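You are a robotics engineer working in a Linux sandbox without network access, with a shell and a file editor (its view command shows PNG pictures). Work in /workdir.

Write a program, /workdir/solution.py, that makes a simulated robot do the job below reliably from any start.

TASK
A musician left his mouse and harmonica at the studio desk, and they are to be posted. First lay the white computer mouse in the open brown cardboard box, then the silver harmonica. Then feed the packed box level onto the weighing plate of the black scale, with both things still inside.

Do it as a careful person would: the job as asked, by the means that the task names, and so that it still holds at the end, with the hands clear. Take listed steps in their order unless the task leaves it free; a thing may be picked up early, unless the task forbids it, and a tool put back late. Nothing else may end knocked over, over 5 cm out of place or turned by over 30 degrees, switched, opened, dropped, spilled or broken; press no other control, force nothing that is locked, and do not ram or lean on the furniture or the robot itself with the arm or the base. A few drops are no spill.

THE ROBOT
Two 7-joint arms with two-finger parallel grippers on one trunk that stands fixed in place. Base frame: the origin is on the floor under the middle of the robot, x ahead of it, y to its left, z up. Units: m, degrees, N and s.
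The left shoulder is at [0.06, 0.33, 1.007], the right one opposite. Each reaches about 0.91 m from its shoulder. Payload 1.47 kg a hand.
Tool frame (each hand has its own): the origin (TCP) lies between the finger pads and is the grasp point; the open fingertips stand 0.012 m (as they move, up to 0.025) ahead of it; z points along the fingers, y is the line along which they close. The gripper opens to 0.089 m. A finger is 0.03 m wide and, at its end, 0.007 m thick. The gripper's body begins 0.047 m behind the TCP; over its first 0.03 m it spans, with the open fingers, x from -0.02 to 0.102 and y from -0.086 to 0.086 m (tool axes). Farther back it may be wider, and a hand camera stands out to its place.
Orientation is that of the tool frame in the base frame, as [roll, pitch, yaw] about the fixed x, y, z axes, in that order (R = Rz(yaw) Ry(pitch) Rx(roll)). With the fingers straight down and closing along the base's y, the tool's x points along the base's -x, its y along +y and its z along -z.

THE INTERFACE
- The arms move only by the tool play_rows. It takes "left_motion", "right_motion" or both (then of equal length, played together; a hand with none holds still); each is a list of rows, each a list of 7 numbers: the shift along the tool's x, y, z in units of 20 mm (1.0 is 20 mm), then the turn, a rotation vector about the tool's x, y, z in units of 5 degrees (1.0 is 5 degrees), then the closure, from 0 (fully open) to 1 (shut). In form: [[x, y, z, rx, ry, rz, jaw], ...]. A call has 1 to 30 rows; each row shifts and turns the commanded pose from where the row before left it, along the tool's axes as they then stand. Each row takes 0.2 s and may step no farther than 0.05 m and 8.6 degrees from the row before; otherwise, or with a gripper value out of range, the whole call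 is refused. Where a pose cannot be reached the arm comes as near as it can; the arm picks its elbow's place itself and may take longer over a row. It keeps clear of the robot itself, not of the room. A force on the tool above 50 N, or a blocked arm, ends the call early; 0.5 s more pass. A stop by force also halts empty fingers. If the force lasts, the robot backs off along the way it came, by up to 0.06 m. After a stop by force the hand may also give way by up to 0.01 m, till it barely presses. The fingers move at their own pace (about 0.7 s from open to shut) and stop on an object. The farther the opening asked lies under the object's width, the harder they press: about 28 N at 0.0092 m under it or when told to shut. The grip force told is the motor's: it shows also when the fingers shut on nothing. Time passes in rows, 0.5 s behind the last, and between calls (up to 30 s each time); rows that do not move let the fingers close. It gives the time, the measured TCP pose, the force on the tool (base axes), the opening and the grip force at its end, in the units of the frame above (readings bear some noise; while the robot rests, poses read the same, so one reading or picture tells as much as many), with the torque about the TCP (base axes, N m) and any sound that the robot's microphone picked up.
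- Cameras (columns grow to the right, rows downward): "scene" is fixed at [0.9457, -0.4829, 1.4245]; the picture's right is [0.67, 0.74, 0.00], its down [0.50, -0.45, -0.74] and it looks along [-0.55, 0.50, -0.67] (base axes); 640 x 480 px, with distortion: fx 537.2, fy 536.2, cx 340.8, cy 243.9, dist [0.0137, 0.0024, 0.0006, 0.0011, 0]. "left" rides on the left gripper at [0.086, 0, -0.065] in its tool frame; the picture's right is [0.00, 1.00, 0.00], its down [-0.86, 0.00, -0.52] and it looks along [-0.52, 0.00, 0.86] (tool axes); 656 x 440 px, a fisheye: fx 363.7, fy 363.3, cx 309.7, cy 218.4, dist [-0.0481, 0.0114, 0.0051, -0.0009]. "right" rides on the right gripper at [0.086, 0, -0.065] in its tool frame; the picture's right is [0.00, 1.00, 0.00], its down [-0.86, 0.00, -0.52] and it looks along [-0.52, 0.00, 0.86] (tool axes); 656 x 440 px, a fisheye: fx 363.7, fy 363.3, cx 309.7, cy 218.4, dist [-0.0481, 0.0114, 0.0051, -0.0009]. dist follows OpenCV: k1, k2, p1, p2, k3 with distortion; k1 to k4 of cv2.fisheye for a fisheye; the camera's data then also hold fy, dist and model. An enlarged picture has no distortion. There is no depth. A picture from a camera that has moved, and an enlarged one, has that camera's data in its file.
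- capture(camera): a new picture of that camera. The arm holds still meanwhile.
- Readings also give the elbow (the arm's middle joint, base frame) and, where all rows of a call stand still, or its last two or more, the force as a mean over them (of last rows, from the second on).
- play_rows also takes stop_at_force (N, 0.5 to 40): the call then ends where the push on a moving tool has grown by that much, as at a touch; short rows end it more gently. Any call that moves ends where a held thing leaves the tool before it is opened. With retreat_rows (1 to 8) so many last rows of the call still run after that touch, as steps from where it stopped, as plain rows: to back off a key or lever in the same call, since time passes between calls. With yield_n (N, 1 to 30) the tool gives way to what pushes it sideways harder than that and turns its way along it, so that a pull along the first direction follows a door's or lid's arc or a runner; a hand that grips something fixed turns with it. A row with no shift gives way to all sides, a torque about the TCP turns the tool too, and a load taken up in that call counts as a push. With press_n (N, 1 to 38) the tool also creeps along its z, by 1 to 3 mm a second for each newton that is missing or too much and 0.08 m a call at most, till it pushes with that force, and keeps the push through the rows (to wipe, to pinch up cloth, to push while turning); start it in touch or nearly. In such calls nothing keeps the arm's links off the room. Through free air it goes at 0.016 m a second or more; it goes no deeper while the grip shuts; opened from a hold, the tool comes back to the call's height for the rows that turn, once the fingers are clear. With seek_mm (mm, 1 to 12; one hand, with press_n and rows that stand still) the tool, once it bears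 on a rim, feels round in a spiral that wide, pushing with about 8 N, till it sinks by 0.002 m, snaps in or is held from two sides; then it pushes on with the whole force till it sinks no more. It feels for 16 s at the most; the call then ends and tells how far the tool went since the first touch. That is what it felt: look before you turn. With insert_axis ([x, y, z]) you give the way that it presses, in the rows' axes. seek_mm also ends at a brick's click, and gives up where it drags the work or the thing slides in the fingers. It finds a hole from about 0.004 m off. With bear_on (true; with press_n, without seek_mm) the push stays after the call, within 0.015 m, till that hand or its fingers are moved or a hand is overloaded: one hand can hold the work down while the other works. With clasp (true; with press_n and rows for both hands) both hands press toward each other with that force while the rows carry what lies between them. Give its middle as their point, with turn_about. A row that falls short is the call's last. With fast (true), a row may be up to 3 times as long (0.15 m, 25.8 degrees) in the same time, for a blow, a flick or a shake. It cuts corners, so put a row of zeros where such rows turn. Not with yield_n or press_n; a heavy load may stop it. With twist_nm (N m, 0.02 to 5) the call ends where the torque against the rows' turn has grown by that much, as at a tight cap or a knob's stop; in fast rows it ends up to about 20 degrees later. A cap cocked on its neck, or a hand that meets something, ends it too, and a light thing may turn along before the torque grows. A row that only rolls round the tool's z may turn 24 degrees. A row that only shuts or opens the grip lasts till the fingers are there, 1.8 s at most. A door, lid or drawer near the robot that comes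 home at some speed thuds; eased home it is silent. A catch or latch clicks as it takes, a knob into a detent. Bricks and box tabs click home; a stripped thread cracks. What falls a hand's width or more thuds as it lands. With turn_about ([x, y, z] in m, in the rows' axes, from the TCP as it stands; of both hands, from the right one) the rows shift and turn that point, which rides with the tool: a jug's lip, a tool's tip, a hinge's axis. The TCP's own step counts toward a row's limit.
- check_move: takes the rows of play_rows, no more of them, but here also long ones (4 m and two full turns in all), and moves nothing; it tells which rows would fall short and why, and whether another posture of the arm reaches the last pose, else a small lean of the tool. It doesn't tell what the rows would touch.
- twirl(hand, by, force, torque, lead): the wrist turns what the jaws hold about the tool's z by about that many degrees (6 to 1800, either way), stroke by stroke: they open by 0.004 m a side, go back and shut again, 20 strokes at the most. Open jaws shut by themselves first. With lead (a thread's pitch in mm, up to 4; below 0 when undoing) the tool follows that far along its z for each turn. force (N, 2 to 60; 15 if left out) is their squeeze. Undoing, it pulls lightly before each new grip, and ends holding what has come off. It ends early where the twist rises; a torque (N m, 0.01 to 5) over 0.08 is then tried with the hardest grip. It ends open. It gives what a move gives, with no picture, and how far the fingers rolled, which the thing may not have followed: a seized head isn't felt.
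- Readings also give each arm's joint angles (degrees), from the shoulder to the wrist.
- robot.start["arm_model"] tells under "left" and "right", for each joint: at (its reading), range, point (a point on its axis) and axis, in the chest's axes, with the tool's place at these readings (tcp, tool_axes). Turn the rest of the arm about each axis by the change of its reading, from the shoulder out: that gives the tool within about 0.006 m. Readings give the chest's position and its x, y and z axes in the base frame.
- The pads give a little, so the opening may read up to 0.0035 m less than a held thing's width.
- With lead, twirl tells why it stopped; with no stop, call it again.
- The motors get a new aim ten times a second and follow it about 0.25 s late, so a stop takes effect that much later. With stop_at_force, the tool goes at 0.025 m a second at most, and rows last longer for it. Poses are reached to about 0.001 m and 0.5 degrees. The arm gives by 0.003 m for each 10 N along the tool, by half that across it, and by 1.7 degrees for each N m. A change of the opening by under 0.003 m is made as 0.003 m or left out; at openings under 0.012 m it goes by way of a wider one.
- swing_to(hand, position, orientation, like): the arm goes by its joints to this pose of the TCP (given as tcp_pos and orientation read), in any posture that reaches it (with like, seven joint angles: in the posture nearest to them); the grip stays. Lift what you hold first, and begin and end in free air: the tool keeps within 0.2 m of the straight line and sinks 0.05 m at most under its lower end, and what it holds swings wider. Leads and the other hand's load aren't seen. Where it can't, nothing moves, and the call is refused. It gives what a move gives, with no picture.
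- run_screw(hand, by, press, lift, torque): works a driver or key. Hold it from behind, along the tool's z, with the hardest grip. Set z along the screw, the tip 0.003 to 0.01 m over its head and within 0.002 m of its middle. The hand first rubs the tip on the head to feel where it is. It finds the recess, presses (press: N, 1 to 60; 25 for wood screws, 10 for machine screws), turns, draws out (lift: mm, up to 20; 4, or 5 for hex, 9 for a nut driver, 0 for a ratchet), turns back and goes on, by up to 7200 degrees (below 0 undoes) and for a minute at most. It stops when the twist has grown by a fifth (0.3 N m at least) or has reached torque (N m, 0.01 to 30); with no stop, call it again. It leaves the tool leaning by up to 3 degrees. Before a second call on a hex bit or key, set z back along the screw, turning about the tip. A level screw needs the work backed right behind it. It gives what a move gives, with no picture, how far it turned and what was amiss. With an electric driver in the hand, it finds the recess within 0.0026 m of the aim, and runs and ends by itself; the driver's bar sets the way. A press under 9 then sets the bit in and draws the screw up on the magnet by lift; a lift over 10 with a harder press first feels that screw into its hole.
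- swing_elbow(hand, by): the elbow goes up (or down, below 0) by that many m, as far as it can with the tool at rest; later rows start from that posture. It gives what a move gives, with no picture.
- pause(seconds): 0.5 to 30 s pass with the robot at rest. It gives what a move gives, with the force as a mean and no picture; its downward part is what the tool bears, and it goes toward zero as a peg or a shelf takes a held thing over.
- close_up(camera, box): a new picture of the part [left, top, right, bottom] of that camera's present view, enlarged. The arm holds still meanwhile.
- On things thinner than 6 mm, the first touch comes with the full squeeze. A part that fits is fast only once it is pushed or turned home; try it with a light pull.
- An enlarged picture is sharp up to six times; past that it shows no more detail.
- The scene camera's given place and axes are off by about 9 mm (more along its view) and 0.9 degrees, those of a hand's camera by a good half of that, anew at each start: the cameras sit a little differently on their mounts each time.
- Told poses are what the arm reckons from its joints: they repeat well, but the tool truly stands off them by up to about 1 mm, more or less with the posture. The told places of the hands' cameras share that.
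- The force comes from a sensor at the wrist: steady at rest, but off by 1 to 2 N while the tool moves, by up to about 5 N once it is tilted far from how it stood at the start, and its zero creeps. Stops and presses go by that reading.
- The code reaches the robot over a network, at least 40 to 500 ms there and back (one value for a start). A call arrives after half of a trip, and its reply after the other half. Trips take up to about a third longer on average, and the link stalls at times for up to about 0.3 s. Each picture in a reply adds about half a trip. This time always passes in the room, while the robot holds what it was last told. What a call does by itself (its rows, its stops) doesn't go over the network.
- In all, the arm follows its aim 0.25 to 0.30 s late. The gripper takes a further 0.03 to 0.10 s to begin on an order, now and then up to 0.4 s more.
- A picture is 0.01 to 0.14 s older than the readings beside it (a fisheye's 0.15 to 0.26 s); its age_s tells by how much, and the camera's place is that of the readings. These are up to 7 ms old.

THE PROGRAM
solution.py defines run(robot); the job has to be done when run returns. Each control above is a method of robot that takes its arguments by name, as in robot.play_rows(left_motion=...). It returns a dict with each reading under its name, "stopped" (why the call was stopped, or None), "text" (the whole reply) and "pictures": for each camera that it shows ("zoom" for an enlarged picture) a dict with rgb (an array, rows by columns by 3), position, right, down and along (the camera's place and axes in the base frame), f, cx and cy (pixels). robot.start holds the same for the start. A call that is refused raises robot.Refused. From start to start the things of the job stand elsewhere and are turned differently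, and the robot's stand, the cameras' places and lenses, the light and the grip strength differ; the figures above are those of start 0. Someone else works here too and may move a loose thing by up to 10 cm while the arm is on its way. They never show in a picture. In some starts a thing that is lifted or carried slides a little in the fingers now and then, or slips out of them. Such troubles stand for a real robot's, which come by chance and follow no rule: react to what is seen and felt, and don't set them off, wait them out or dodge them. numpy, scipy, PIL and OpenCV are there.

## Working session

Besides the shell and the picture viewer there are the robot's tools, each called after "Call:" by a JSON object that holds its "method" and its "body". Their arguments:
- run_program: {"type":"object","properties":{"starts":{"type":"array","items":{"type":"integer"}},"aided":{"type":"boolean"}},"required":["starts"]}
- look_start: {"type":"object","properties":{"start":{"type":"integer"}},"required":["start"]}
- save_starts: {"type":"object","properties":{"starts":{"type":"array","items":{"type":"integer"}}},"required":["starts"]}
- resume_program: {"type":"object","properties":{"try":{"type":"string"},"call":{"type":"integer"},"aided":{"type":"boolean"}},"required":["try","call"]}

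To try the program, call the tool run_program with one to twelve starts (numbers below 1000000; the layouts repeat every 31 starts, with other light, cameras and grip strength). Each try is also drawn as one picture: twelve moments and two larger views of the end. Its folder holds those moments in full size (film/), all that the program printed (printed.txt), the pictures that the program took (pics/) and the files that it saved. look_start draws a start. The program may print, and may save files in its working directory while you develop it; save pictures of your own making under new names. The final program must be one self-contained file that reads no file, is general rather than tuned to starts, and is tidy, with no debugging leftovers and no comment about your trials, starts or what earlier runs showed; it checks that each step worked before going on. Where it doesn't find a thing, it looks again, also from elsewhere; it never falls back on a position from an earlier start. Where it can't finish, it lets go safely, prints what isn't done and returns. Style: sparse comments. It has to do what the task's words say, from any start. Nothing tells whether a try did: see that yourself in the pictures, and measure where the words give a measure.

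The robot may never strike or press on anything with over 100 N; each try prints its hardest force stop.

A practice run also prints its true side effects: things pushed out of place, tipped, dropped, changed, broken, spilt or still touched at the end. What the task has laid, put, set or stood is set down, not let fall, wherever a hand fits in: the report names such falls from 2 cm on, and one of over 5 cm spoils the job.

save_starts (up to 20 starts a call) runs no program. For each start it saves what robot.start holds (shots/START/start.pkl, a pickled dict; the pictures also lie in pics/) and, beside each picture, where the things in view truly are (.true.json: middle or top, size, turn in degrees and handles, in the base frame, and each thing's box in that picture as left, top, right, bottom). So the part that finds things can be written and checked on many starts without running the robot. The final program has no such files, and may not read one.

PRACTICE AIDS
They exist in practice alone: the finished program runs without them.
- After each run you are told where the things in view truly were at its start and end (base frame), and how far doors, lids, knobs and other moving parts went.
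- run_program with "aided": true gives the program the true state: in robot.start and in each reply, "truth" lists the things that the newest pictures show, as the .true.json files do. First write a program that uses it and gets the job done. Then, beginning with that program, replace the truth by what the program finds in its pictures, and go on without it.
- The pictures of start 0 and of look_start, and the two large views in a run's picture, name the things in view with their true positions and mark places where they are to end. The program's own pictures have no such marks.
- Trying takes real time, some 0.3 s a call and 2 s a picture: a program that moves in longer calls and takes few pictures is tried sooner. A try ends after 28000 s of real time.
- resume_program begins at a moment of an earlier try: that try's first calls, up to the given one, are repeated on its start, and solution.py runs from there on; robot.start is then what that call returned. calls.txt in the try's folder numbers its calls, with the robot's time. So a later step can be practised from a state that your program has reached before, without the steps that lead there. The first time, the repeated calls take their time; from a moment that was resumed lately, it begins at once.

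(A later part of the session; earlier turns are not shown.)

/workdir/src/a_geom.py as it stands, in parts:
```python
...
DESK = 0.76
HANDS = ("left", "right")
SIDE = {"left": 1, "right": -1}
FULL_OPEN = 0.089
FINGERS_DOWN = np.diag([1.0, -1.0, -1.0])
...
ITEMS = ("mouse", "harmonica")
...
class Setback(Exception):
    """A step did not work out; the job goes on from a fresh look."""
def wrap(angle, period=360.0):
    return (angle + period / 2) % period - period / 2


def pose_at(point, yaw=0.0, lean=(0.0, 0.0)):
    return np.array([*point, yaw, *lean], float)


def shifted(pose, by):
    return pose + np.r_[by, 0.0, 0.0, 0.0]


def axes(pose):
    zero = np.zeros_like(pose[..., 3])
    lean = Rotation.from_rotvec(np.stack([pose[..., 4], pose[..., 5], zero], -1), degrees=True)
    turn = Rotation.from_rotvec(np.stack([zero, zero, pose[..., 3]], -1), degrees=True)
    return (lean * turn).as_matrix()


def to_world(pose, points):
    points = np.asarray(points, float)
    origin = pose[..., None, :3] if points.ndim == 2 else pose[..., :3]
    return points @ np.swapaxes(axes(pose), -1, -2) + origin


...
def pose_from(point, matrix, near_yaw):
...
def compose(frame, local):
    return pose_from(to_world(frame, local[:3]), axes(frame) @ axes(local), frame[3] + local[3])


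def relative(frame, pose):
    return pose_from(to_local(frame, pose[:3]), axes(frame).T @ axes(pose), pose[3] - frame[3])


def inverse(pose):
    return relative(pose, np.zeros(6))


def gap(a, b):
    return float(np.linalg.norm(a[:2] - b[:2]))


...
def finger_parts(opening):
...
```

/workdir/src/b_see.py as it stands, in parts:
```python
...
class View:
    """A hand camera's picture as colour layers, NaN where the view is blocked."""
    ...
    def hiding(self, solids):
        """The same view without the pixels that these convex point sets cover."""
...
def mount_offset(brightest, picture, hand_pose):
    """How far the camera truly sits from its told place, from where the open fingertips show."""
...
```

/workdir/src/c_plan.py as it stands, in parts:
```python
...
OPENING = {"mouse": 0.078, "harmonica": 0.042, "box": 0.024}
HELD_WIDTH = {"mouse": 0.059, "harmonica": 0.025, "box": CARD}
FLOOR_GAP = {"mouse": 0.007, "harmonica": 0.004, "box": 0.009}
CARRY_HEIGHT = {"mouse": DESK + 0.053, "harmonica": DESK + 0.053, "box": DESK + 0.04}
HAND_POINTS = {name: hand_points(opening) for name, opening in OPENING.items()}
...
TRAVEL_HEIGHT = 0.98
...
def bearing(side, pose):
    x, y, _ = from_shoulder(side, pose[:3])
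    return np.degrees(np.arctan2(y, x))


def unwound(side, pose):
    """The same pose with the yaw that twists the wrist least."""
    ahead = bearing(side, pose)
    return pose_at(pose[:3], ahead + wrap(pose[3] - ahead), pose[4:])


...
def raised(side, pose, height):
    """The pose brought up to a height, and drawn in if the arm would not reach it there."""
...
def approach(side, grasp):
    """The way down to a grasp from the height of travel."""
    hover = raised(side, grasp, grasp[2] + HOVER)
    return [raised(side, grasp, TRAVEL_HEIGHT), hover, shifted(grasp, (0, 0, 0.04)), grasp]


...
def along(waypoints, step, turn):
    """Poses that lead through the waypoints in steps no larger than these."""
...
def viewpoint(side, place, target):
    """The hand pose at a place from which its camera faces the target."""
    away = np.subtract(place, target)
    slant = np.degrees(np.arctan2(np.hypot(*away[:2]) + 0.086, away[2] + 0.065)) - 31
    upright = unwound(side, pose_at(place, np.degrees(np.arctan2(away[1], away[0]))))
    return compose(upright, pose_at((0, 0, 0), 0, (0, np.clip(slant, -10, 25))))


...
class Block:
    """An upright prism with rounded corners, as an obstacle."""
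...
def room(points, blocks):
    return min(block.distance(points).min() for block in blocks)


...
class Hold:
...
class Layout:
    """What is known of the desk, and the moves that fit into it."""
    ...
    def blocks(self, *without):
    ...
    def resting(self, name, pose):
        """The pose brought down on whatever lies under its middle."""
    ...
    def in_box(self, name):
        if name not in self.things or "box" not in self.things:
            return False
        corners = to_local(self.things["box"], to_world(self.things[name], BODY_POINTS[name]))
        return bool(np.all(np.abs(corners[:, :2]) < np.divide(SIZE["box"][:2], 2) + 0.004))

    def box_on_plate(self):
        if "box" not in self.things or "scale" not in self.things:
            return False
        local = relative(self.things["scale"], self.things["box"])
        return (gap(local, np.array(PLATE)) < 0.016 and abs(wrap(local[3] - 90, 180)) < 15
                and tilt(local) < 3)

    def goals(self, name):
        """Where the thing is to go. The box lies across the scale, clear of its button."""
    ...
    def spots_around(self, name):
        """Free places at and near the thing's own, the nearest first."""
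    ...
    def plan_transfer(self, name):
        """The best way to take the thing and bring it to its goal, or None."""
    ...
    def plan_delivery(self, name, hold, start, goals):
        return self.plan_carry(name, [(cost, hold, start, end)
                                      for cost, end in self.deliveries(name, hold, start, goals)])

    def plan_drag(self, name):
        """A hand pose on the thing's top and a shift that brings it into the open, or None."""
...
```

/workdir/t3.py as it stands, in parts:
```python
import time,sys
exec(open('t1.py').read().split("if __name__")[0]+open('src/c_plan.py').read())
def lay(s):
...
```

```bash
cd /workdir && cat > src/d_hand.py <<'EOF'


# ---------------------------------------------------------------- moving

class Hand:
    """One arm with its gripper and camera. Both hands share the latest readings."""

    def __init__(self, robot, side, readings):
        self.robot, self.side, self.readings = robot, side, readings
        self.opening = FULL_OPEN
        self.brightest = 0.0
        self.mount = None
        self.first_view = self.view_of(robot.start["pictures"][side])

    def read(self, quantity):
        return self.readings[f"{self.side}_{quantity}"]

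    @property
    def pose(self):
        point = np.array(self.read("tcp_pos"), float)
        tool = Rotation.from_euler("xyz", self.read("orientation"), degrees=True).as_matrix()
        yaw = bearing(self.side, point) + SIDE[self.side] * self.read("joint angles")[6]
        return pose_from(point, tool @ FINGERS_DOWN, yaw)

    def holds(self, name):
        least, most = GRIPPED_WIDTH[name]
        return self.opening < least and least < self.read("gripper_width") < most

    def play(self, poses, **options):
        """Follow the poses; the result tells why the arm stopped early, if it did."""
        tools = axes(poses) @ FINGERS_DOWN
        closure = 1 - self.opening / FULL_OPEN
        rows = [[*(shift @ a / 0.02), *(Rotation.from_matrix(a.T @ b).as_rotvec(degrees=True) / 5),
                 closure] for shift, a, b in zip(np.diff(poses[:, :3], axis=0), tools, tools[1:])]
        for part in np.array_split(rows, (len(rows) + 29) // 30):
            reply = self.robot.play_rows(**{f"{self.side}_motion": part.tolist()}, **options)
            self.readings.update(reply)
            if reply["stopped"]:
                return reply["stopped"]
        return None

    def move(self, *waypoints, step=0.04, turn=8.0, slack=0.005):
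        stopped = self.play(along([self.pose, *waypoints], step, turn))
        miss = relative(waypoints[-1], self.pose)
        if stopped or np.linalg.norm(miss[:3]) > slack or np.linalg.norm(miss[3:]) > 600 * slack:
            raise Setback(f"the {self.side} hand fell short: {stopped or 'out of reach'}")

    def feel(self, target, force=4.0, step=0.004):
        """Move slowly until something is touched."""
        return self.play(along([self.pose, target], step, 3), stop_at_force=force)

    def grip(self, opening):
        self.opening = opening
        self.play(np.array([self.pose] * 2))

    def rise(self, height=TRAVEL_HEIGHT):
        pose = self.pose
        if pose[2] < height - 0.005:
            lifts = [raised(self.side, pose, min(z, height)) for z in (pose[2] + 0.04, height)]
            self.move(*lifts, slack=0.03)

    def travel(self, target, back):
        """Go over everything to a high pose, turning only well in front of the desk's back."""
        self.rise()
        ends = [shifted(pose, (min(back - 0.17 - pose[0], 0), 0, 0))
                for pose in (self.pose, target)]
        self.move(*ends, target, slack=0.03)

    def view_of(self, picture):
        pose, width = self.pose, self.read("gripper_width")
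        if width > FULL_OPEN - 0.002:
            self.brightest = np.maximum(self.brightest, np.float32(picture["rgb"])[..., 0])
            found = mount_offset(self.brightest, picture, pose)
            self.mount = self.mount if found is None else found
        view = View(picture, 0.0 if self.mount is None else axes(pose) @ self.mount)
        return view.hiding([to_world(pose, part) for part in finger_parts(width)])

    def look(self):
        return self.view_of(self.robot.capture(camera=self.side)["pictures"][self.side])
EOF
cat > src/e_job.py <<'EOF'


# ---------------------------------------------------------------- the job

STEPS = {"mouse": "lay the mouse in the box", "harmonica": "lay the harmonica in the box",
         "box": "set the packed box on the scale"}
# Places to look from: the hand, its distance from the desk's back, its y and its z.
LOOKOUTS = [("left", 0.33, 0.18, 1.12), ("right", 0.33, -0.17, 1.12)]
MORE_LOOKOUTS = [("right", 0.22, -0.05, 1.05), ("left", 0.22, 0.12, 1.05),
                 ("right", 0.3, -0.4, 1.1), ("left", 0.3, 0.4, 1.1)]


class Job:
    def __init__(self, robot):
        readings = dict(robot.start)
        self.hands = {side: Hand(robot, side, readings) for side in HANDS}
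        self.layout = Layout()
        self.fallen = set()

    def other(self, hand):
        return self.hands["left" if hand.side == "right" else "right"]

    def park(self, hand, work_y, facing=None):
        """Bring a hand out of the way of work at this y, facing a point if one is given."""
        sign = SIDE[hand.side]
        place = np.array([0.32, sign * np.clip(sign * work_y + 0.34, 0.32, 0.6), 1.1])
        pose = pose_at(place, bearing(hand.side, place) - 150 * sign)
        hand.travel(pose if facing is None else viewpoint(hand.side, place, facing),
                    self.layout.back)

    def look_from(self, side, distance, y, z):
        hand, back = self.hands[side], self.layout.back
        hand.travel(unwound(side, pose_at((max(back - distance, 0.3), y, z), 180)), back)
        if hand.opening < FULL_OPEN:
            hand.grip(FULL_OPEN)
        return hand.look()

    def size_up_room(self):
        """Draw both hands back and find the back of the desk from there."""
        for hand in self.hands.values():
            hand.rise(1.1)
            hand.move(pose_at((0.33, 0.22 * SIDE[hand.side], 1.12), hand.pose[3]), slack=0.05)
        views = [hand.look() for hand in self.hands.values()]
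        self.find_back(views)

    def survey(self):
        if self.layout.back is None:
            self.size_up_room()
        order = sorted(LOOKOUTS, key=lambda lookout: SIDE[lookout[0]]
                       * self.hands[lookout[0]].pose[1])
        views = [self.look_from(*lookout) for lookout in order]
        missing = self.find_all(views)
        for side, *place in MORE_LOOKOUTS:
            if missing:
                self.park(self.other(self.hands[side]), place[1])
                missing = self.find_all([self.look_from(side, *place)], missing)
        for name in missing:
            self.layout.things.pop(name, None)
        self.find_clutter(views)
        if missing:
            raise Setback("cannot see the " + " or the ".join(missing))

    def left_to_do(self):
        todo = [name for name in ITEMS if not self.layout.in_box(name)]
        return todo + ["box"] if todo or not self.layout.box_on_plate() else []

    def next_step(self):
        """Take the next step; the result tells whether there was one."""
        todo = self.left_to_do()
        for name in ITEMS:
            fell_in = name in self.fallen and name not in todo
            self.fallen.discard(name)
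            plan = self.layout.plan_transfer(name) if fell_in or name in todo else None
            if plan:
                self.transfer(name, plan)
                return True
            if name in todo:
                self.drag(name)
                return True
        if todo:
            plan = self.layout.plan_transfer("box")
            if plan is None:
                raise Setback("there is no room to carry the box")
            self.transfer("box", plan)
        return bool(todo)

    def close_in(self, name, hand, grasp, opening):
        """Bring the hand to hover over a grasp, and look at the thing again from there."""
        high, hover = approach(hand.side, grasp)[:2]
        hand.travel(high, self.layout.back)
        hand.grip(opening)
        hand.move(hover, slack=0.01)
        return self.confirm(name, hand)

    def take(self, name, hold):
        hand, before = self.hands[hold.side], self.layout.things[name]
        grasp = unwound(hand.side, compose(before, hold.grip))

        def grasp_at(pose):
            moved = compose(pose, hold.grip)
            return pose_at(moved[:3], grasp[3] + wrap(moved[3] - grasp[3]), moved[4:])

        grasp = grasp_at(self.close_in(name, hand, grasp, OPENING[name]))
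        if room(to_world(grasp, HAND_POINTS[name]), self.layout.blocks(name)) < 0:
            raise Setback(f"there is no room for the fingers at the {name}")
        hand.move(shifted(grasp, (0, 0, 0.05)))
        if hand.feel(grasp) and hand.pose[2] > grasp[2] + 0.005:
            raise Setback(f"the fingers met something on the way to the {name}")
        pose = self.confirm(name, hand)
        hand.grip(SQUEEZE[name])
        if not hand.holds(name):
            hand.grip(OPENING[name])
            raise Setback(f"the fingers missed the {name}")
        return Hold(hold.side, hold.grip, hold.cost)

    def carry(self, name, hand, route):
        self.fallen.add(name)
        hand.move(*route, step=0.02, turn=5.0)
        if not hand.holds(name):
            raise Setback(f"the {name} slipped out")

    def deliver(self, name, hold):
        hand, layout = self.hands[hold.side], self.layout
        base = "scale" if name == "box" else "box"
        for _ in range(4):
            plan = layout.plan_delivery(name, hold, hand.pose, layout.goals(name))
            if plan is None:
                break
            goal = relative(layout.things[base], plan.end)
            self.carry(name, hand, plan.route)
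            if self.has_moved(base, name, hold):
                continue
            end = compose(layout.things[base], goal)
            hand.move(pose_at((*end[:2], plan.route[-1][2]), end[3], end[4:]), step=0.01, turn=3.0)
            hand.feel(shifted(end, (0, 0, -0.008)), step=0.003)
            if not hand.holds(name):
                raise Setback(f"the {name} slipped out")
            if hand.pose[2] > end[2] + 0.02:
                break
            if not self.has_moved(base, name, hold):
                return self.release(name, hold)
        raise Setback(f"the {name} cannot be set down at the {base}")

    def release(self, name, hold):
        hand = self.hands[hold.side]
        self.layout.things[name] = self.layout.resting(name, compose(hand.pose, inverse(hold.grip)))
        hand.grip(OPENING[name])
        self.fallen.discard(name)

    def put_back(self, name, hold):
        """Set a held thing down on a free place near where it came from."""
        hand, layout = self.hands[hold.side], self.layout
        spots = [layout.resting(name, spot) for spot in layout.spots_around(name)[:8]]
        plan = layout.plan_delivery(name, hold, hand.pose, spots)
        try:
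            if plan:
                self.carry(name, hand, plan.route)
        finally:
            if hand.holds(name):
                pose = hand.pose
                hand.feel(shifted(pose, (0, 0, DESK + hold.grip[2] - 0.008 - pose[2])), step=0.003)
                self.release(name, hold)

    def transfer(self, name, plan):
        hand, sign = self.hands[plan.hold.side], SIDE[plan.hold.side]
        self.park(self.other(hand), min(plan.route[0][1], plan.end[1], key=lambda y: sign * y))
        hold = self.take(name, plan.hold)
        try:
            self.deliver(name, hold)
        finally:
            if hand.holds(name):
                self.put_back(name, hold)
        hand.rise()

    def drag(self, name):
        """Slide a hemmed-in thing into the open with the fingertips on its top."""
        plan = self.layout.plan_drag(name)
        if plan is None:
            raise Setback(f"there is no way to get at the {name}")
        side, touch, shift = plan
        hand, before = self.hands[side], self.layout.things[name]
        self.park(self.other(hand), touch[1])
        touch = shifted(touch, self.close_in(name, hand, touch, 0.04)[:3] - before[:3])
        hand.grip(0.0)
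        hand.move(shifted(touch, (0, 0, 0.03)))
        if not hand.feel(shifted(touch, (0, 0, -0.008)), force=3.0, step=0.002):
            raise Setback(f"the fingers missed the {name}")
        pose = hand.pose
        down = (-axes(pose)[2] @ FINGERS_DOWN).tolist()
        hand.play(along([pose, pose, pose, pose, shifted(pose, shift)], 0.005, 3), press_n=5,
                  insert_axis=down)
        self.layout.things[name] = shifted(self.layout.things[name], shift)
        hand.rise()

    def work(self):
        for _ in range(16):
            try:
                for hand in self.hands.values():
                    hand.rise()
                self.survey()
                if not self.next_step():
                    return []
            except Setback as trouble:
                print(f"Looking again: {trouble}.")
        return self.left_to_do()


def run(robot):
    undone = Job(robot).work()
    print("Not done: " + "; ".join(STEPS[name] for name in undone) if undone else "Done.")
EOF
python3 - <<'EOF'
s=open('src/c_plan.py').read()
s=s.replace('''FLOOR_GAP =''','''SQUEEZE = {"mouse": 0.046, "harmonica": 0.008, "box": 0.0}
GRIPPED_WIDTH = {"mouse": (0.051, 0.066), "harmonica": (0.014, 0.032), "box": (0.001, 0.008)}
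FLOOR_GAP =''')
open('src/c_plan.py','w').write(s)
EOF
cat > src/y_log.py <<'EOF'


import pickle, time
NM={'mouse':('computer mouse',90),'harmonica':('harmonica',0),'box':('mailing box',0),'scale':('kitchen scale',90)}
class Spy:
    def __init__(s,r):
        s.r=r;s.start=r.start;s.Refused=r.Refused;s.T={};s.note(r.start);s.n=0
    def note(s,a):
        tr=a.get('truth') or []
        if isinstance(tr,dict): tr=tr.get('things',[])
        s.fresh=set()
        for t in tr:
            k=t['name']+('_top' if 'top' in t else '');s.T[k]=t;s.fresh.add(k)
        return a
    def __getattr__(s,k):
        return lambda **kw: s.note(getattr(s.r,k)(**kw))
SPY=[None]
def tp(n):
    t=SPY[0].T[NM[n][0]];return pose_at((*t['centre'][:2],t['foot_top_z'][0]),t['yaw']+NM[n][1])
_view_of=Hand.view_of
def view_of(self,picture):
    v=_view_of(self,picture);s=SPY[0];f=sys._getframe(2);tags=[]
    while f and len(tags)<4: tags.append(f.f_code.co_name);f=f.f_back
    p={k:x for k,x in picture.items() if k!='rgb'};p['png']=cv2.imencode('.png',np.asarray(picture['rgb']))[1]
    pickle.dump(dict(pic=p,side=self.side,pose=self.pose,width=self.read('gripper_width'),truth=dict(s.T),fresh=set(s.fresh),tags=tags,mount=self.mount,t=self.readings['time_s']),open('look%03d.pkl'%s.n,'wb'));s.n+=1
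    return v
Hand.view_of=view_of
_play=Hand.play
def play(self,poses,**o):
    r=_play(self,poses,**o);p=self.pose
    open('moves.txt','a').write('%.1f %s %s n%d -> %s miss %s w%.4f F%s J%s %s\n'%(self.readings['time_s'],self.side[0],sys._getframe(2).f_code.co_name,len(poses)-1,np.round(p,3).tolist(),np.round((p-poses[-1])*[1e3,1e3,1e3,1,1,1],1).tolist(),self.read('gripper_width'),self.read('ft_force'),np.round(self.read('joint angles')).tolist(),r or ''))
    return r
Hand.play=play
import sys
_run=run
def run(robot):
    SPY[0]=Spy(robot);t=time.process_time();_run(SPY[0]);print('cpu %.0f looks %d'%(time.process_time()-t,SPY[0].n))
EOF
cat > src/z_aided.py <<'EOF'
def find_back(self,views):
    s=SPY[0];s.capture(camera='scene');self.layout.back=tp('scale')[0]+.268
def find_all(self,views,names=None):
    s=SPY[0]
    for n in ('scale','box','mouse','harmonica'):
        self.layout.things[n]=self.layout.resting(n,tp(n))
    return []
def find_clutter(self,views):
    c=tp('scale');self.layout.clutter=[Block(pose_at((c[0]+.167,c[1]+.402,DESK),-92),.227,.095,.165)]
def confirm(self,name,hand):
    hand.look();old=self.layout.things[name];new=self.layout.resting(name,tp(name))
    self.layout.things[name]=new
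    if gap(old,new)>.012 or NM[name][0] not in SPY[0].fresh: raise Setback(name+' moved %.3f'%gap(old,new))
    return new
def has_moved(self,base,name,hold):
    self.hands[hold.side].look();old=self.layout.things[base];new=self.layout.resting(base,tp(base))
    self.layout.things[base]=new
    if gap(old,new)>.012: print(base,'moved')
    return gap(old,new)>.012
for f in (find_back,find_all,find_clutter,confirm,has_moved): setattr(Job,f.__name__,f)
EOF
cat src/a_geom.py src/b_see.py src/c_plan.py src/d_hand.py src/e_job.py src/y_log.py src/z_aided.py > solution.py && python3 -c "import solution"
```

```text
(no output)
```

Call:
{"method": "run_program", "body": {"starts": [1,2], "aided": true}}

```text
start 1: the program ran to its end; ended at 158 s after 76 calls; force stops 0; side effects: none; picture: runs/006_start1/film.png
truly, at the start (base frame, m): computer mouse middle [0.565, 0.225, 0.776], turned -78.0 degrees; mailing box top [0.502, -0.062, 0.763], turned 29.0 degrees; harmonica middle [0.72, -0.196, 0.769], turned 97.0 degrees; mailing box middle [0.502, -0.062, 0.78], turned 29.0 degrees; kitchen scale pan top [0.568, -0.3, 0.778], turned -90.0 degrees; kitchen scale tare button middle [0.464, -0.355, 0.779], slid to -0.0 (shut 0.0, open 0.002); kitchen scale middle [0.55, -0.3, 0.769], turned -90.0 degrees; first red patch lead plug middle [0.71, -0.373, 0.766], turned -1.0 degrees; round mouse pad middle [0.587, 0.235, 0.761], turned -90.0 degrees; first blue patch lead plug middle [0.78, -0.383, 0.766], turned -1.0 degrees; red patch lead middle [0.73, -0.54, 0.764]; small video monitor middle [0.717, 0.103, 0.838], turned -92.0 degrees; blue patch lead middle [0.8, -0.55, 0.764]; cable tester test button middle [0.892, -0.47, 0.814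], slid to -0.0 (shut 0.0, open 0.003)
truly, at the end (base frame, m): computer mouse middle [0.566, -0.273, 0.794], turned -90.0 degrees; mailing box top [0.567, -0.301, 0.781], turned 90.0 degrees; harmonica middle [0.565, -0.345, 0.79], turned 179.0 degrees; mailing box middle [0.567, -0.301, 0.798], turned 90.0 degrees; kitchen scale pan top [0.568, -0.3, 0.778], turned -90.0 degrees; round mouse pad middle [0.587, 0.235, 0.761], turned -90.0 degrees; kitchen scale middle [0.55, -0.3, 0.769], turned -90.0 degrees; small video monitor middle [0.717, 0.103, 0.838], turned -92.0 degrees; kitchen scale tare button middle [0.464, -0.355, 0.779], slid to -0.0 (shut 0.0, open 0.002); computer power button middle [0.814, -0.156, 0.844], slid to -0.0 (shut 0.0, open 0.003)
truly, parts that move: kitchen scale tare button slides from 0 (shut) to 2 (open) mm: -0 at the start, -0 to -0 on the way, -0 at the end; cable tester test button slides from 0 (shut) to 3 (open) mm: -0 at the start, -0 to -0 on the way, -0 at the end; computer power button slides from 0 (shut) to 3 (open) mm: -0 at the start, -0 to -0 on the way, -0 at the end; modeller level knob turns from 0 (shut) to 270 (open) degrees: 135 at the start, 135 to 135 on the way, 135 at the end; modeller treble knob turns from 0 (shut) to 270 (open) degrees: 135 at the start, 135 to 135 on the way, 135 at the end; modeller bass knob turns from 0 (shut) to 270 (open) degrees: 135 at the start, 135 to 135 on the way, 135 at the end; modeller store button slides from 0 (shut) to 3 (open) mm: -0 at the start, -0 to -0 on the way, -0 at the end; modeller drive knob turns from 0 (shut) to 270 (open) degrees: 135 at the start, 135 to 135 on the way, 135 at the end
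Done.
cpu 2 looks 24

start 2: the program ran to its end; ended at 142 s after 75 calls; force stops 0; side effects: none; picture: runs/006_start2/film.png
truly, at the start (base frame, m): computer mouse middle [0.565, 0.275, 0.776], turned -78.0 degrees; mailing box top [0.523, -0.01, 0.763], turned 74.0 degrees; harmonica middle [0.676, -0.103, 0.769], turned -59.0 degrees; mailing box middle [0.523, -0.01, 0.78], turned 74.0 degrees; kitchen scale pan top [0.568, -0.25, 0.778], turned -90.0 degrees; kitchen scale tare button middle [0.464, -0.305, 0.779], slid to -0.0 (shut 0.0, open 0.002); kitchen scale middle [0.55, -0.25, 0.769], turned -90.0 degrees; round mouse pad middle [0.587, 0.285, 0.761], turned -90.0 degrees; small video monitor middle [0.717, 0.152, 0.838], turned -92.0 degrees
truly, at the end (base frame, m): computer mouse middle [0.57, -0.222, 0.794], turned -90.0 degrees; mailing box top [0.569, -0.249, 0.781], turned 90.0 degrees; harmonica middle [0.57, -0.293, 0.79], turned 0.0 degrees; mailing box middle [0.569, -0.249, 0.798], turned 90.0 degrees; kitchen scale pan top [0.568, -0.25, 0.778], turned -90.0 degrees; kitchen scale middle [0.55, -0.25, 0.769], turned -90.0 degrees; kitchen scale tare button middle [0.464, -0.305, 0.779], slid to -0.0 (shut 0.0, open 0.002); small video monitor middle [0.717, 0.152, 0.838], turned -92.0 degrees; round mouse pad middle [0.587, 0.285, 0.761], turned -90.0 degrees; computer power button middle [0.814, -0.106, 0.844], slid to -0.0 (shut 0.0, open 0.003); first red patch lead plug middle [0.71, -0.323, 0.766], turned -1.0 degrees
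truly, parts that move: kitchen scale tare button slides from 0 (shut) to 2 (open) mm: -0 at the start, -0 to -0 on the way, -0 at the end; computer power button slides from 0 (shut) to 3 (open) mm: -0 at the start, -0 to -0 on the way, -0 at the end; modeller power button slides from 0 (shut) to 3 (open) mm: -0 at the start, -0 to -0 on the way, -0 at the end; modeller level knob turns from 0 (shut) to 270 (open) degrees: 135 at the start, 135 to 135 on the way, 135 at the end; modeller treble knob turns from 0 (shut) to 270 (open) degrees: 135 at the start, 135 to 135 on the way, 135 at the end; modeller bass knob turns from 0 (shut) to 270 (open) degrees: 135 at the start, 135 to 135 on the way, 135 at the end; modeller store button slides from 0 (shut) to 3 (open) mm: -0 at the start, -0 to -0 on the way, -0 at the end; modeller drive knob turns from 0 (shut) to 270 (open) degrees: 135 at the start, 135 to 135 on the way, 135 at the end
Done.
cpu 2 looks 24
```

View /workdir/runs/006_start1/film.png

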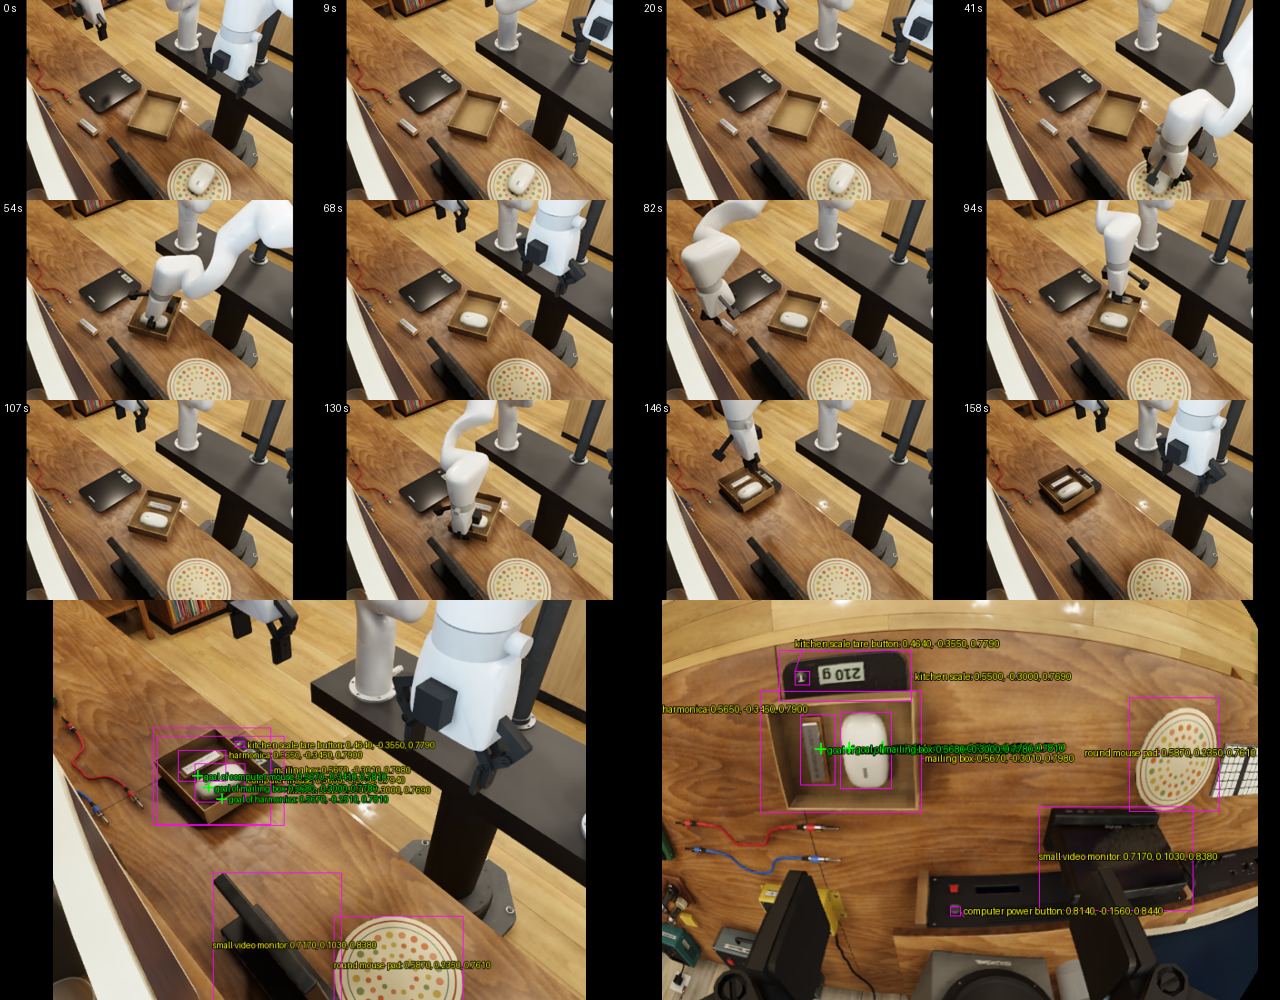

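```bash
cd /workdir && ls runs/006_start1 | head -8 && cut -c1-210 runs/006_start1/moves.txt | sed 's/, /,/g; s/\.0\b//g' | awk '{ $4=""; print }'
```

```text
calls.txt
film
film.png
look000.pkl
look001.pkl
look002.pkl
look003.pkl
look004.pkl
1.4 l rise  -> [0.435,0.158,1.1,-180,-0,-0] miss [0.1,-0.3,-0.4,0,0,0] w0.0887 F[0.1,-0.2,0.1] J[40,-13,-13,108,-3,84,-153]
3.3 l size_up_room  -> [0.33,0.22,1.12,-180,-0,-0] miss [0,0.4,-0.1,0,-0,-0] w0.0887 F[0.3,0,0.2] J[38,-36,-10,123,-6,92,-150]
5 r rise  -> [0.518,-0.367,1.1,-179.9,-0,-0] miss [0.3,0.3,-0.2,0,0,0] w0.0887 F[0,0.2,-0.4] J[-93,-22,74,98,21,88,158]
7 r size_up_room  -> [0.329,-0.22,1.12,-179.9,0,-0.2] miss [-0.6,-0.1,0,0,0,-0.2] w0.0887 F[-0.1,-0.1,-0.2] J[-55,-58,38,120,34,108,159]
20 r travel  -> [0.488,-0.17,1.12,180,0.3,-0.1] miss [0.4,-0.2,0.2,0,0.3,-0.1] w0.0887 F[-0.2,0,0.2] J[6,-3,14,96,1,88,-160]
22.9 l travel  -> [0.488,0.18,1.12,-180,0.1,0.1] miss [0.1,0.1,0.1,-0,0.1,0.1] w0.0887 F[0.4,0.1,0] J[38,-4,-18,96,-1,88,-160]
26.4 r travel  -> [0.32,-0.386,1.101,138.2,-0.141,-0.008] miss [0.2,0.2,1,0.3,-0.1,-0] w0.0887 F[-0.1,-0.1,0.1] J[-12,-41,0,130,0,91,-150]
32.8 l travel  -> [0.562,0.225,0.98,12.111,2.614,-11.712] miss [0.2,0.3,0.1,0.1,0.1,0] w0.0887 F[0,0.1,-0.5] J[27,0,-13,118,-7,51,30]
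34.1 l close_in  -> [0.562,0.224,0.98,12.011,2.593,-11.717] miss [0.1,-0.5,0.1,-0.1,-0,-0] w0.0779 F[-0.2,0.3,-0.4] J[27,0,-13,118,-7,51,30]
35.6 l close_in  -> [0.562,0.224,0.881,12.011,2.593,-11.717] miss [-0.2,-0.6,-0,0,0.1,0] w0.0779 F[-0.1,0.3,-0.4] J[26,8,-13,126,-6,35,30]
37.5 l take  -> [0.562,0.225,0.84,12.011,2.593,-11.717] miss [-0.3,0.8,-0.5,0,0.1,0] w0.0779 F[0.1,0.3,-0.4] J[29,13,-16,128,-4,29,28]
41 l take  -> [0.562,0.223,0.792,12,2.495,-11.738] miss [0.1,-1.2,0.9,0,0,0] w0.0779 F[-0.4,-0.1,0] J[28,19,-15,129,-1,22,28]
43 l take  -> [0.562,0.223,0.791,12.057,2.184,-12.111] miss [0.1,-0.1,-0.5,0.1,-0.3,-0.4] w0.0585 F[-0.2,0.1,-0.3] J[28,19,-15,129,-1,21,27]
47.9 l carry  -> [0.524,-0.045,0.844,-61.021,-10.418,-5.545] miss [-0.5,0.6,-0.1,-0,0.1,0.3] w0.0585 F[0.4,0,-0.6] J[30,26,9,108,2,36,-25]
49.5 l deliver  -> [0.526,-0.046,0.845,-60.91,-10.447,-5.699] miss [0.5,-0.7,0.9,0.1,0,0.1] w0.0585 F[0.3,0.1,-0.8] J[30,26,9,107,2,36,-25]
54.4 l deliver  -> [0.525,-0.046,0.792,-60.921,-10.583,-5.66] miss [-0.4,0.1,5.7,0.1,-0.1,0.2] w0.0585 F[0.6,-0.1,0.3] J[30,31,9,109,1,29,-25] stopped in row 20 (left hand): t
56.3 l release  -> [0.525,-0.046,0.792,-60.921,-10.583,-5.66] miss [0,0,0.1,0,0,0] w0.0775 F[0.4,0.1,0.3] J[30,31,9,109,1,29,-25]
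58.4 l rise  -> [0.523,-0.045,0.98,-60.911,-10.534,-5.748] miss [-1.3,0.2,0.4,0,0,-0.1] w0.0772 F[0.2,0,0.1] J[28,16,11,98,2,55,-24]
62.7 l travel  -> [0.489,0.181,1.12,-180.3,0.2,-0.001] miss [1,0.6,0,-0.3,0.2,-0] w0.0775 F[0,-0.2,0.1] J[13,-4,6,96,0,88,-161]
64 l look_from  -> [0.489,0.18,1.12,-180.3,0.3,-0.002] miss [0,-0.3,-0.1,0,0.1,-0] w0.0887 F[0.2,-0.2,0.2] J[13,-4,6,96,0,88,-161]
67.4 r travel  -> [0.488,-0.17,1.12,180.1,-0,0.1] miss [0.5,0.5,0,0.1,-0,0.1] w0.0887 F[0,-0.1,-0.1] J[5,-3,15,95,1,88,-160]
70.7 l travel  -> [0.32,0.32,1.099,-151.999,-0.577,-0.193] miss [0.1,-0.2,-0.9,0.2,-0.6,-0.2] w0.0887 F[0,-0.6,0.6] J[5,-42,-2,131,-1,91,-149]
75.2 r travel  -> [0.716,-0.197,0.982,96.9,0.024,-0.199] miss [0.2,-0.1,1.8,-0.1,0,-0.2] w0.0887 F[-0.2,0.1,0] J[8,46,6,49,-4,86,-84]
77.5 r close_in  -> [0.716,-0.197,0.981,96.9,0.024,-0.199] miss [-0.2,0,-1,0,0,0] w0.0425 F[-0.1,0,-0.3] J[8,46,6,49,-4,86,-84]
79.8 r close_in  -> [0.72,-0.196,0.88,96.9,-0,0] miss [-0.2,-0.3,1,-0.1,-0,0] w0.0425 F[-0.1,-0.1,0.1] J[8,47,6,63,-5,70,-83]
82.5 r take  -> [0.72,-0.195,0.838,96.9,-0.099,-0.012] miss [0.2,0.6,-1,-0.1,-0.1,-0] w0.0425 F[-0.6,0.3,0.1] J[8,49,6,66,-5,65,-83]
86 r take  -> [0.72,-0.195,0.788,97.4,-0.013,0.099] miss [-0.2,0.7,-0.4,0.4,-0,0.1] w0.0425 F[-0.1,0,0.1] J[8,52,6,68,-6,59,-83]
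87.8 r take  -> [0.72,-0.195,0.789,97.4,-0.013,0.099] miss [-0.1,0,0.2,0,0,0] w0.0248 F[-0.3,0.2,0.1] J[8,52,6,68,-6,59,-83]
92.2 r carry  -> [0.464,-0.084,0.842,118.8,0.096,-0.175] miss [0.9,-0.2,0.1,-0.2,0.1,-0.2] w0.0248 F[-0.1,-0.1,-0.6] J[13,11,18,126,-5,43,-84]
93.8 r deliver  -> [0.464,-0.083,0.842,118.9,0.097,-0.175] miss [0.1,0.5,-0.2,-0.1,0.1,-0.2] w0.0248 F[-0.5,0.1,-0.7] J[13,11,18,126,-5,43,-84]
98.3 r deliver  -> [0.464,-0.083,0.794,118.9,0.048,-0.088] miss [-0,0.6,9.8,-0.1,0,-0.1] w0.0248 F[-0.2,0.1,-0.1] J[14,17,17,128,-9,36,-81] stopped in row 19 (right hand):
100.5 r release  -> [0.463,-0.083,0.794,118.9,-0.281,0.302] miss [-0.1,-0.1,0,-0,-0.3,0.4] w0.0422 F[0.1,0.1,-0.4] J[14,18,17,127,-9,37,-81]
102.6 r rise  -> [0.463,-0.084,0.98,118.9,-0.233,0.214] miss [0,-1.5,-0.5,0,0,-0.1] w0.0422 F[0,-0.1,-0.9] J[12,0,20,114,-0,66,-87]
105.5 r travel  -> [0.487,-0.17,1.12,180.3,0.199,0.101] miss [-0.6,0,0.4,0.3,0.2,0.1] w0.0422 F[-0.4,-0.2,-0.4] J[8,-3,12,95,1,88,-160]
107 r look_from  -> [0.488,-0.17,1.12,180.3,0.199,0.201] miss [1,-0.1,-0.2,-0,-0,0.1] w0.0884 F[-0.6,-0.1,-0.3] J[8,-3,12,95,1,88,-160]
110 l travel  -> [0.488,0.18,1.12,-179.9,-0.2,0.1] miss [-0,-0.2,0.2,0.1,-0.2,0.1] w0.0887 F[-0.2,0.1,0.7] J[15,-4,4,96,0,88,-161]
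113.3 l travel  -> [0.32,0.324,1.1,-151.7,0.102,-0.4] miss [-0.5,0.4,-0.3,-0.2,0.1,-0.4] w0.0887 F[-0.1,-0.2,0.2] J[5,-42,-2,131,-2,91,-148]
121.7 r travel  -> [0.584,-0.017,0.981,-61.2,-0,0] miss [0.5,-0.7,0.6,-0.2,-0,0] w0.0884 F[-0.5,0,-0.2] J[31,28,0,77,-0,75,92]
123.4 r close_in  -> [0.584,-0.018,0.981,-61.1,0,-0] miss [0,-0.1,0.1,0.1,0,-0] w0.0245 F[-0.5,-0.1,0] J[31,28,0,77,-0,75,92]
124.8 r close_in  -> [0.584,-0.017,0.884,-61.1,0.048,-0.088] miss [0.6,0.1,0.8,-0.1,0,-0.1] w0.0245 F[-0.6,0.2,-0.1] J[31,31,0,88,-0,61,92]
126.7 r take  -> [0.583,-0.016,0.843,-61.1,0.048,-0.088] miss [-0.4,0.7,-0.6,-0.1,0,-0.1] w0.0245 F[-0.8,0.1,0.1] J[31,34,0,90,-0,56,92]
130.2 r take  -> [0.584,-0.018,0.794,-60.6,-0,0] miss [0.6,-1.1,0.1,0.4,-0,0] w0.0245 F[-0.4,0.3,-0.4] J[31,38,0,92,-0,50,92]
132.2 r take  -> [0.584,-0.018,0.794,-60.8,-0,0] miss [0,0.1,0.2,-0.2,0,0] w0.0031 F[-0.6,0.5,-0.4] J[31,38,0,92,-0,50,92]
136.4 r carry  -> [0.568,-0.206,0.834,-0,-0.3,0] miss [-0.4,0.5,0.2,0,-0.3,0] w0.0027 F[-0.6,-0.2,-2.6] J[8,20,7,115,-4,46,16]
138 r deliver  -> [0.569,-0.207,0.833,-0.1,0.1,-0] miss [0.8,-0.4,-0.3,-0.1,0.1,-0] w0.0027 F[-0.4,0,-2.7] J[7,20,7,115,-3,46,16]
140.8 r deliver  -> [0.569,-0.207,0.812,-0.2,-0.1,0] miss [0.6,-0.1,8.8,-0.2,-0.1,0] w0.0027 F[-0.4,0.2,-1.8] J[8,22,6,115,-4,43,16] stopped in row 9 (right hand): the for
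142.6 r release  -> [0.569,-0.207,0.812,-0.2,-0.1,0] miss [0,0,-0.3,0,0,0] w0.0241 F[-0.3,-0.1,-0.1] J[8,22,6,115,-4,43,16]
145.5 r rise  -> [0.568,-0.207,0.979,-0.1,-0.1,0] miss [-0.3,-0.3,-0.9,0.1,-0,-0] w0.0241 F[-0.6,0.1,-0.1] J[7,10,7,103,-2,67,15]
151.4 r travel  -> [0.488,-0.171,1.12,180.3,0.102,-0.299] miss [-0.5,-1.1,0,0.3,0.1,-0.3] w0.0241 F[-0.5,0.1,-0.4] J[7,-4,12,96,1,87,-161]
154 r look_from  -> [0.488,-0.171,1.12,180.2,0.101,-0.2] miss [0,-0.1,-0.1,-0.1,-0,0.1] w0.0887 F[-0.7,-0.2,-0.5] J[7,-4,12,96,1,88,-160]
157.2 l travel  -> [0.488,0.18,1.12,-180.1,0,0.1] miss [0.3,-0.2,-0.4,-0.1,0,0.1] w0.0887 F[-0.2,0.1,0.1] J[16,-4,3,96,0,88,-161]
```

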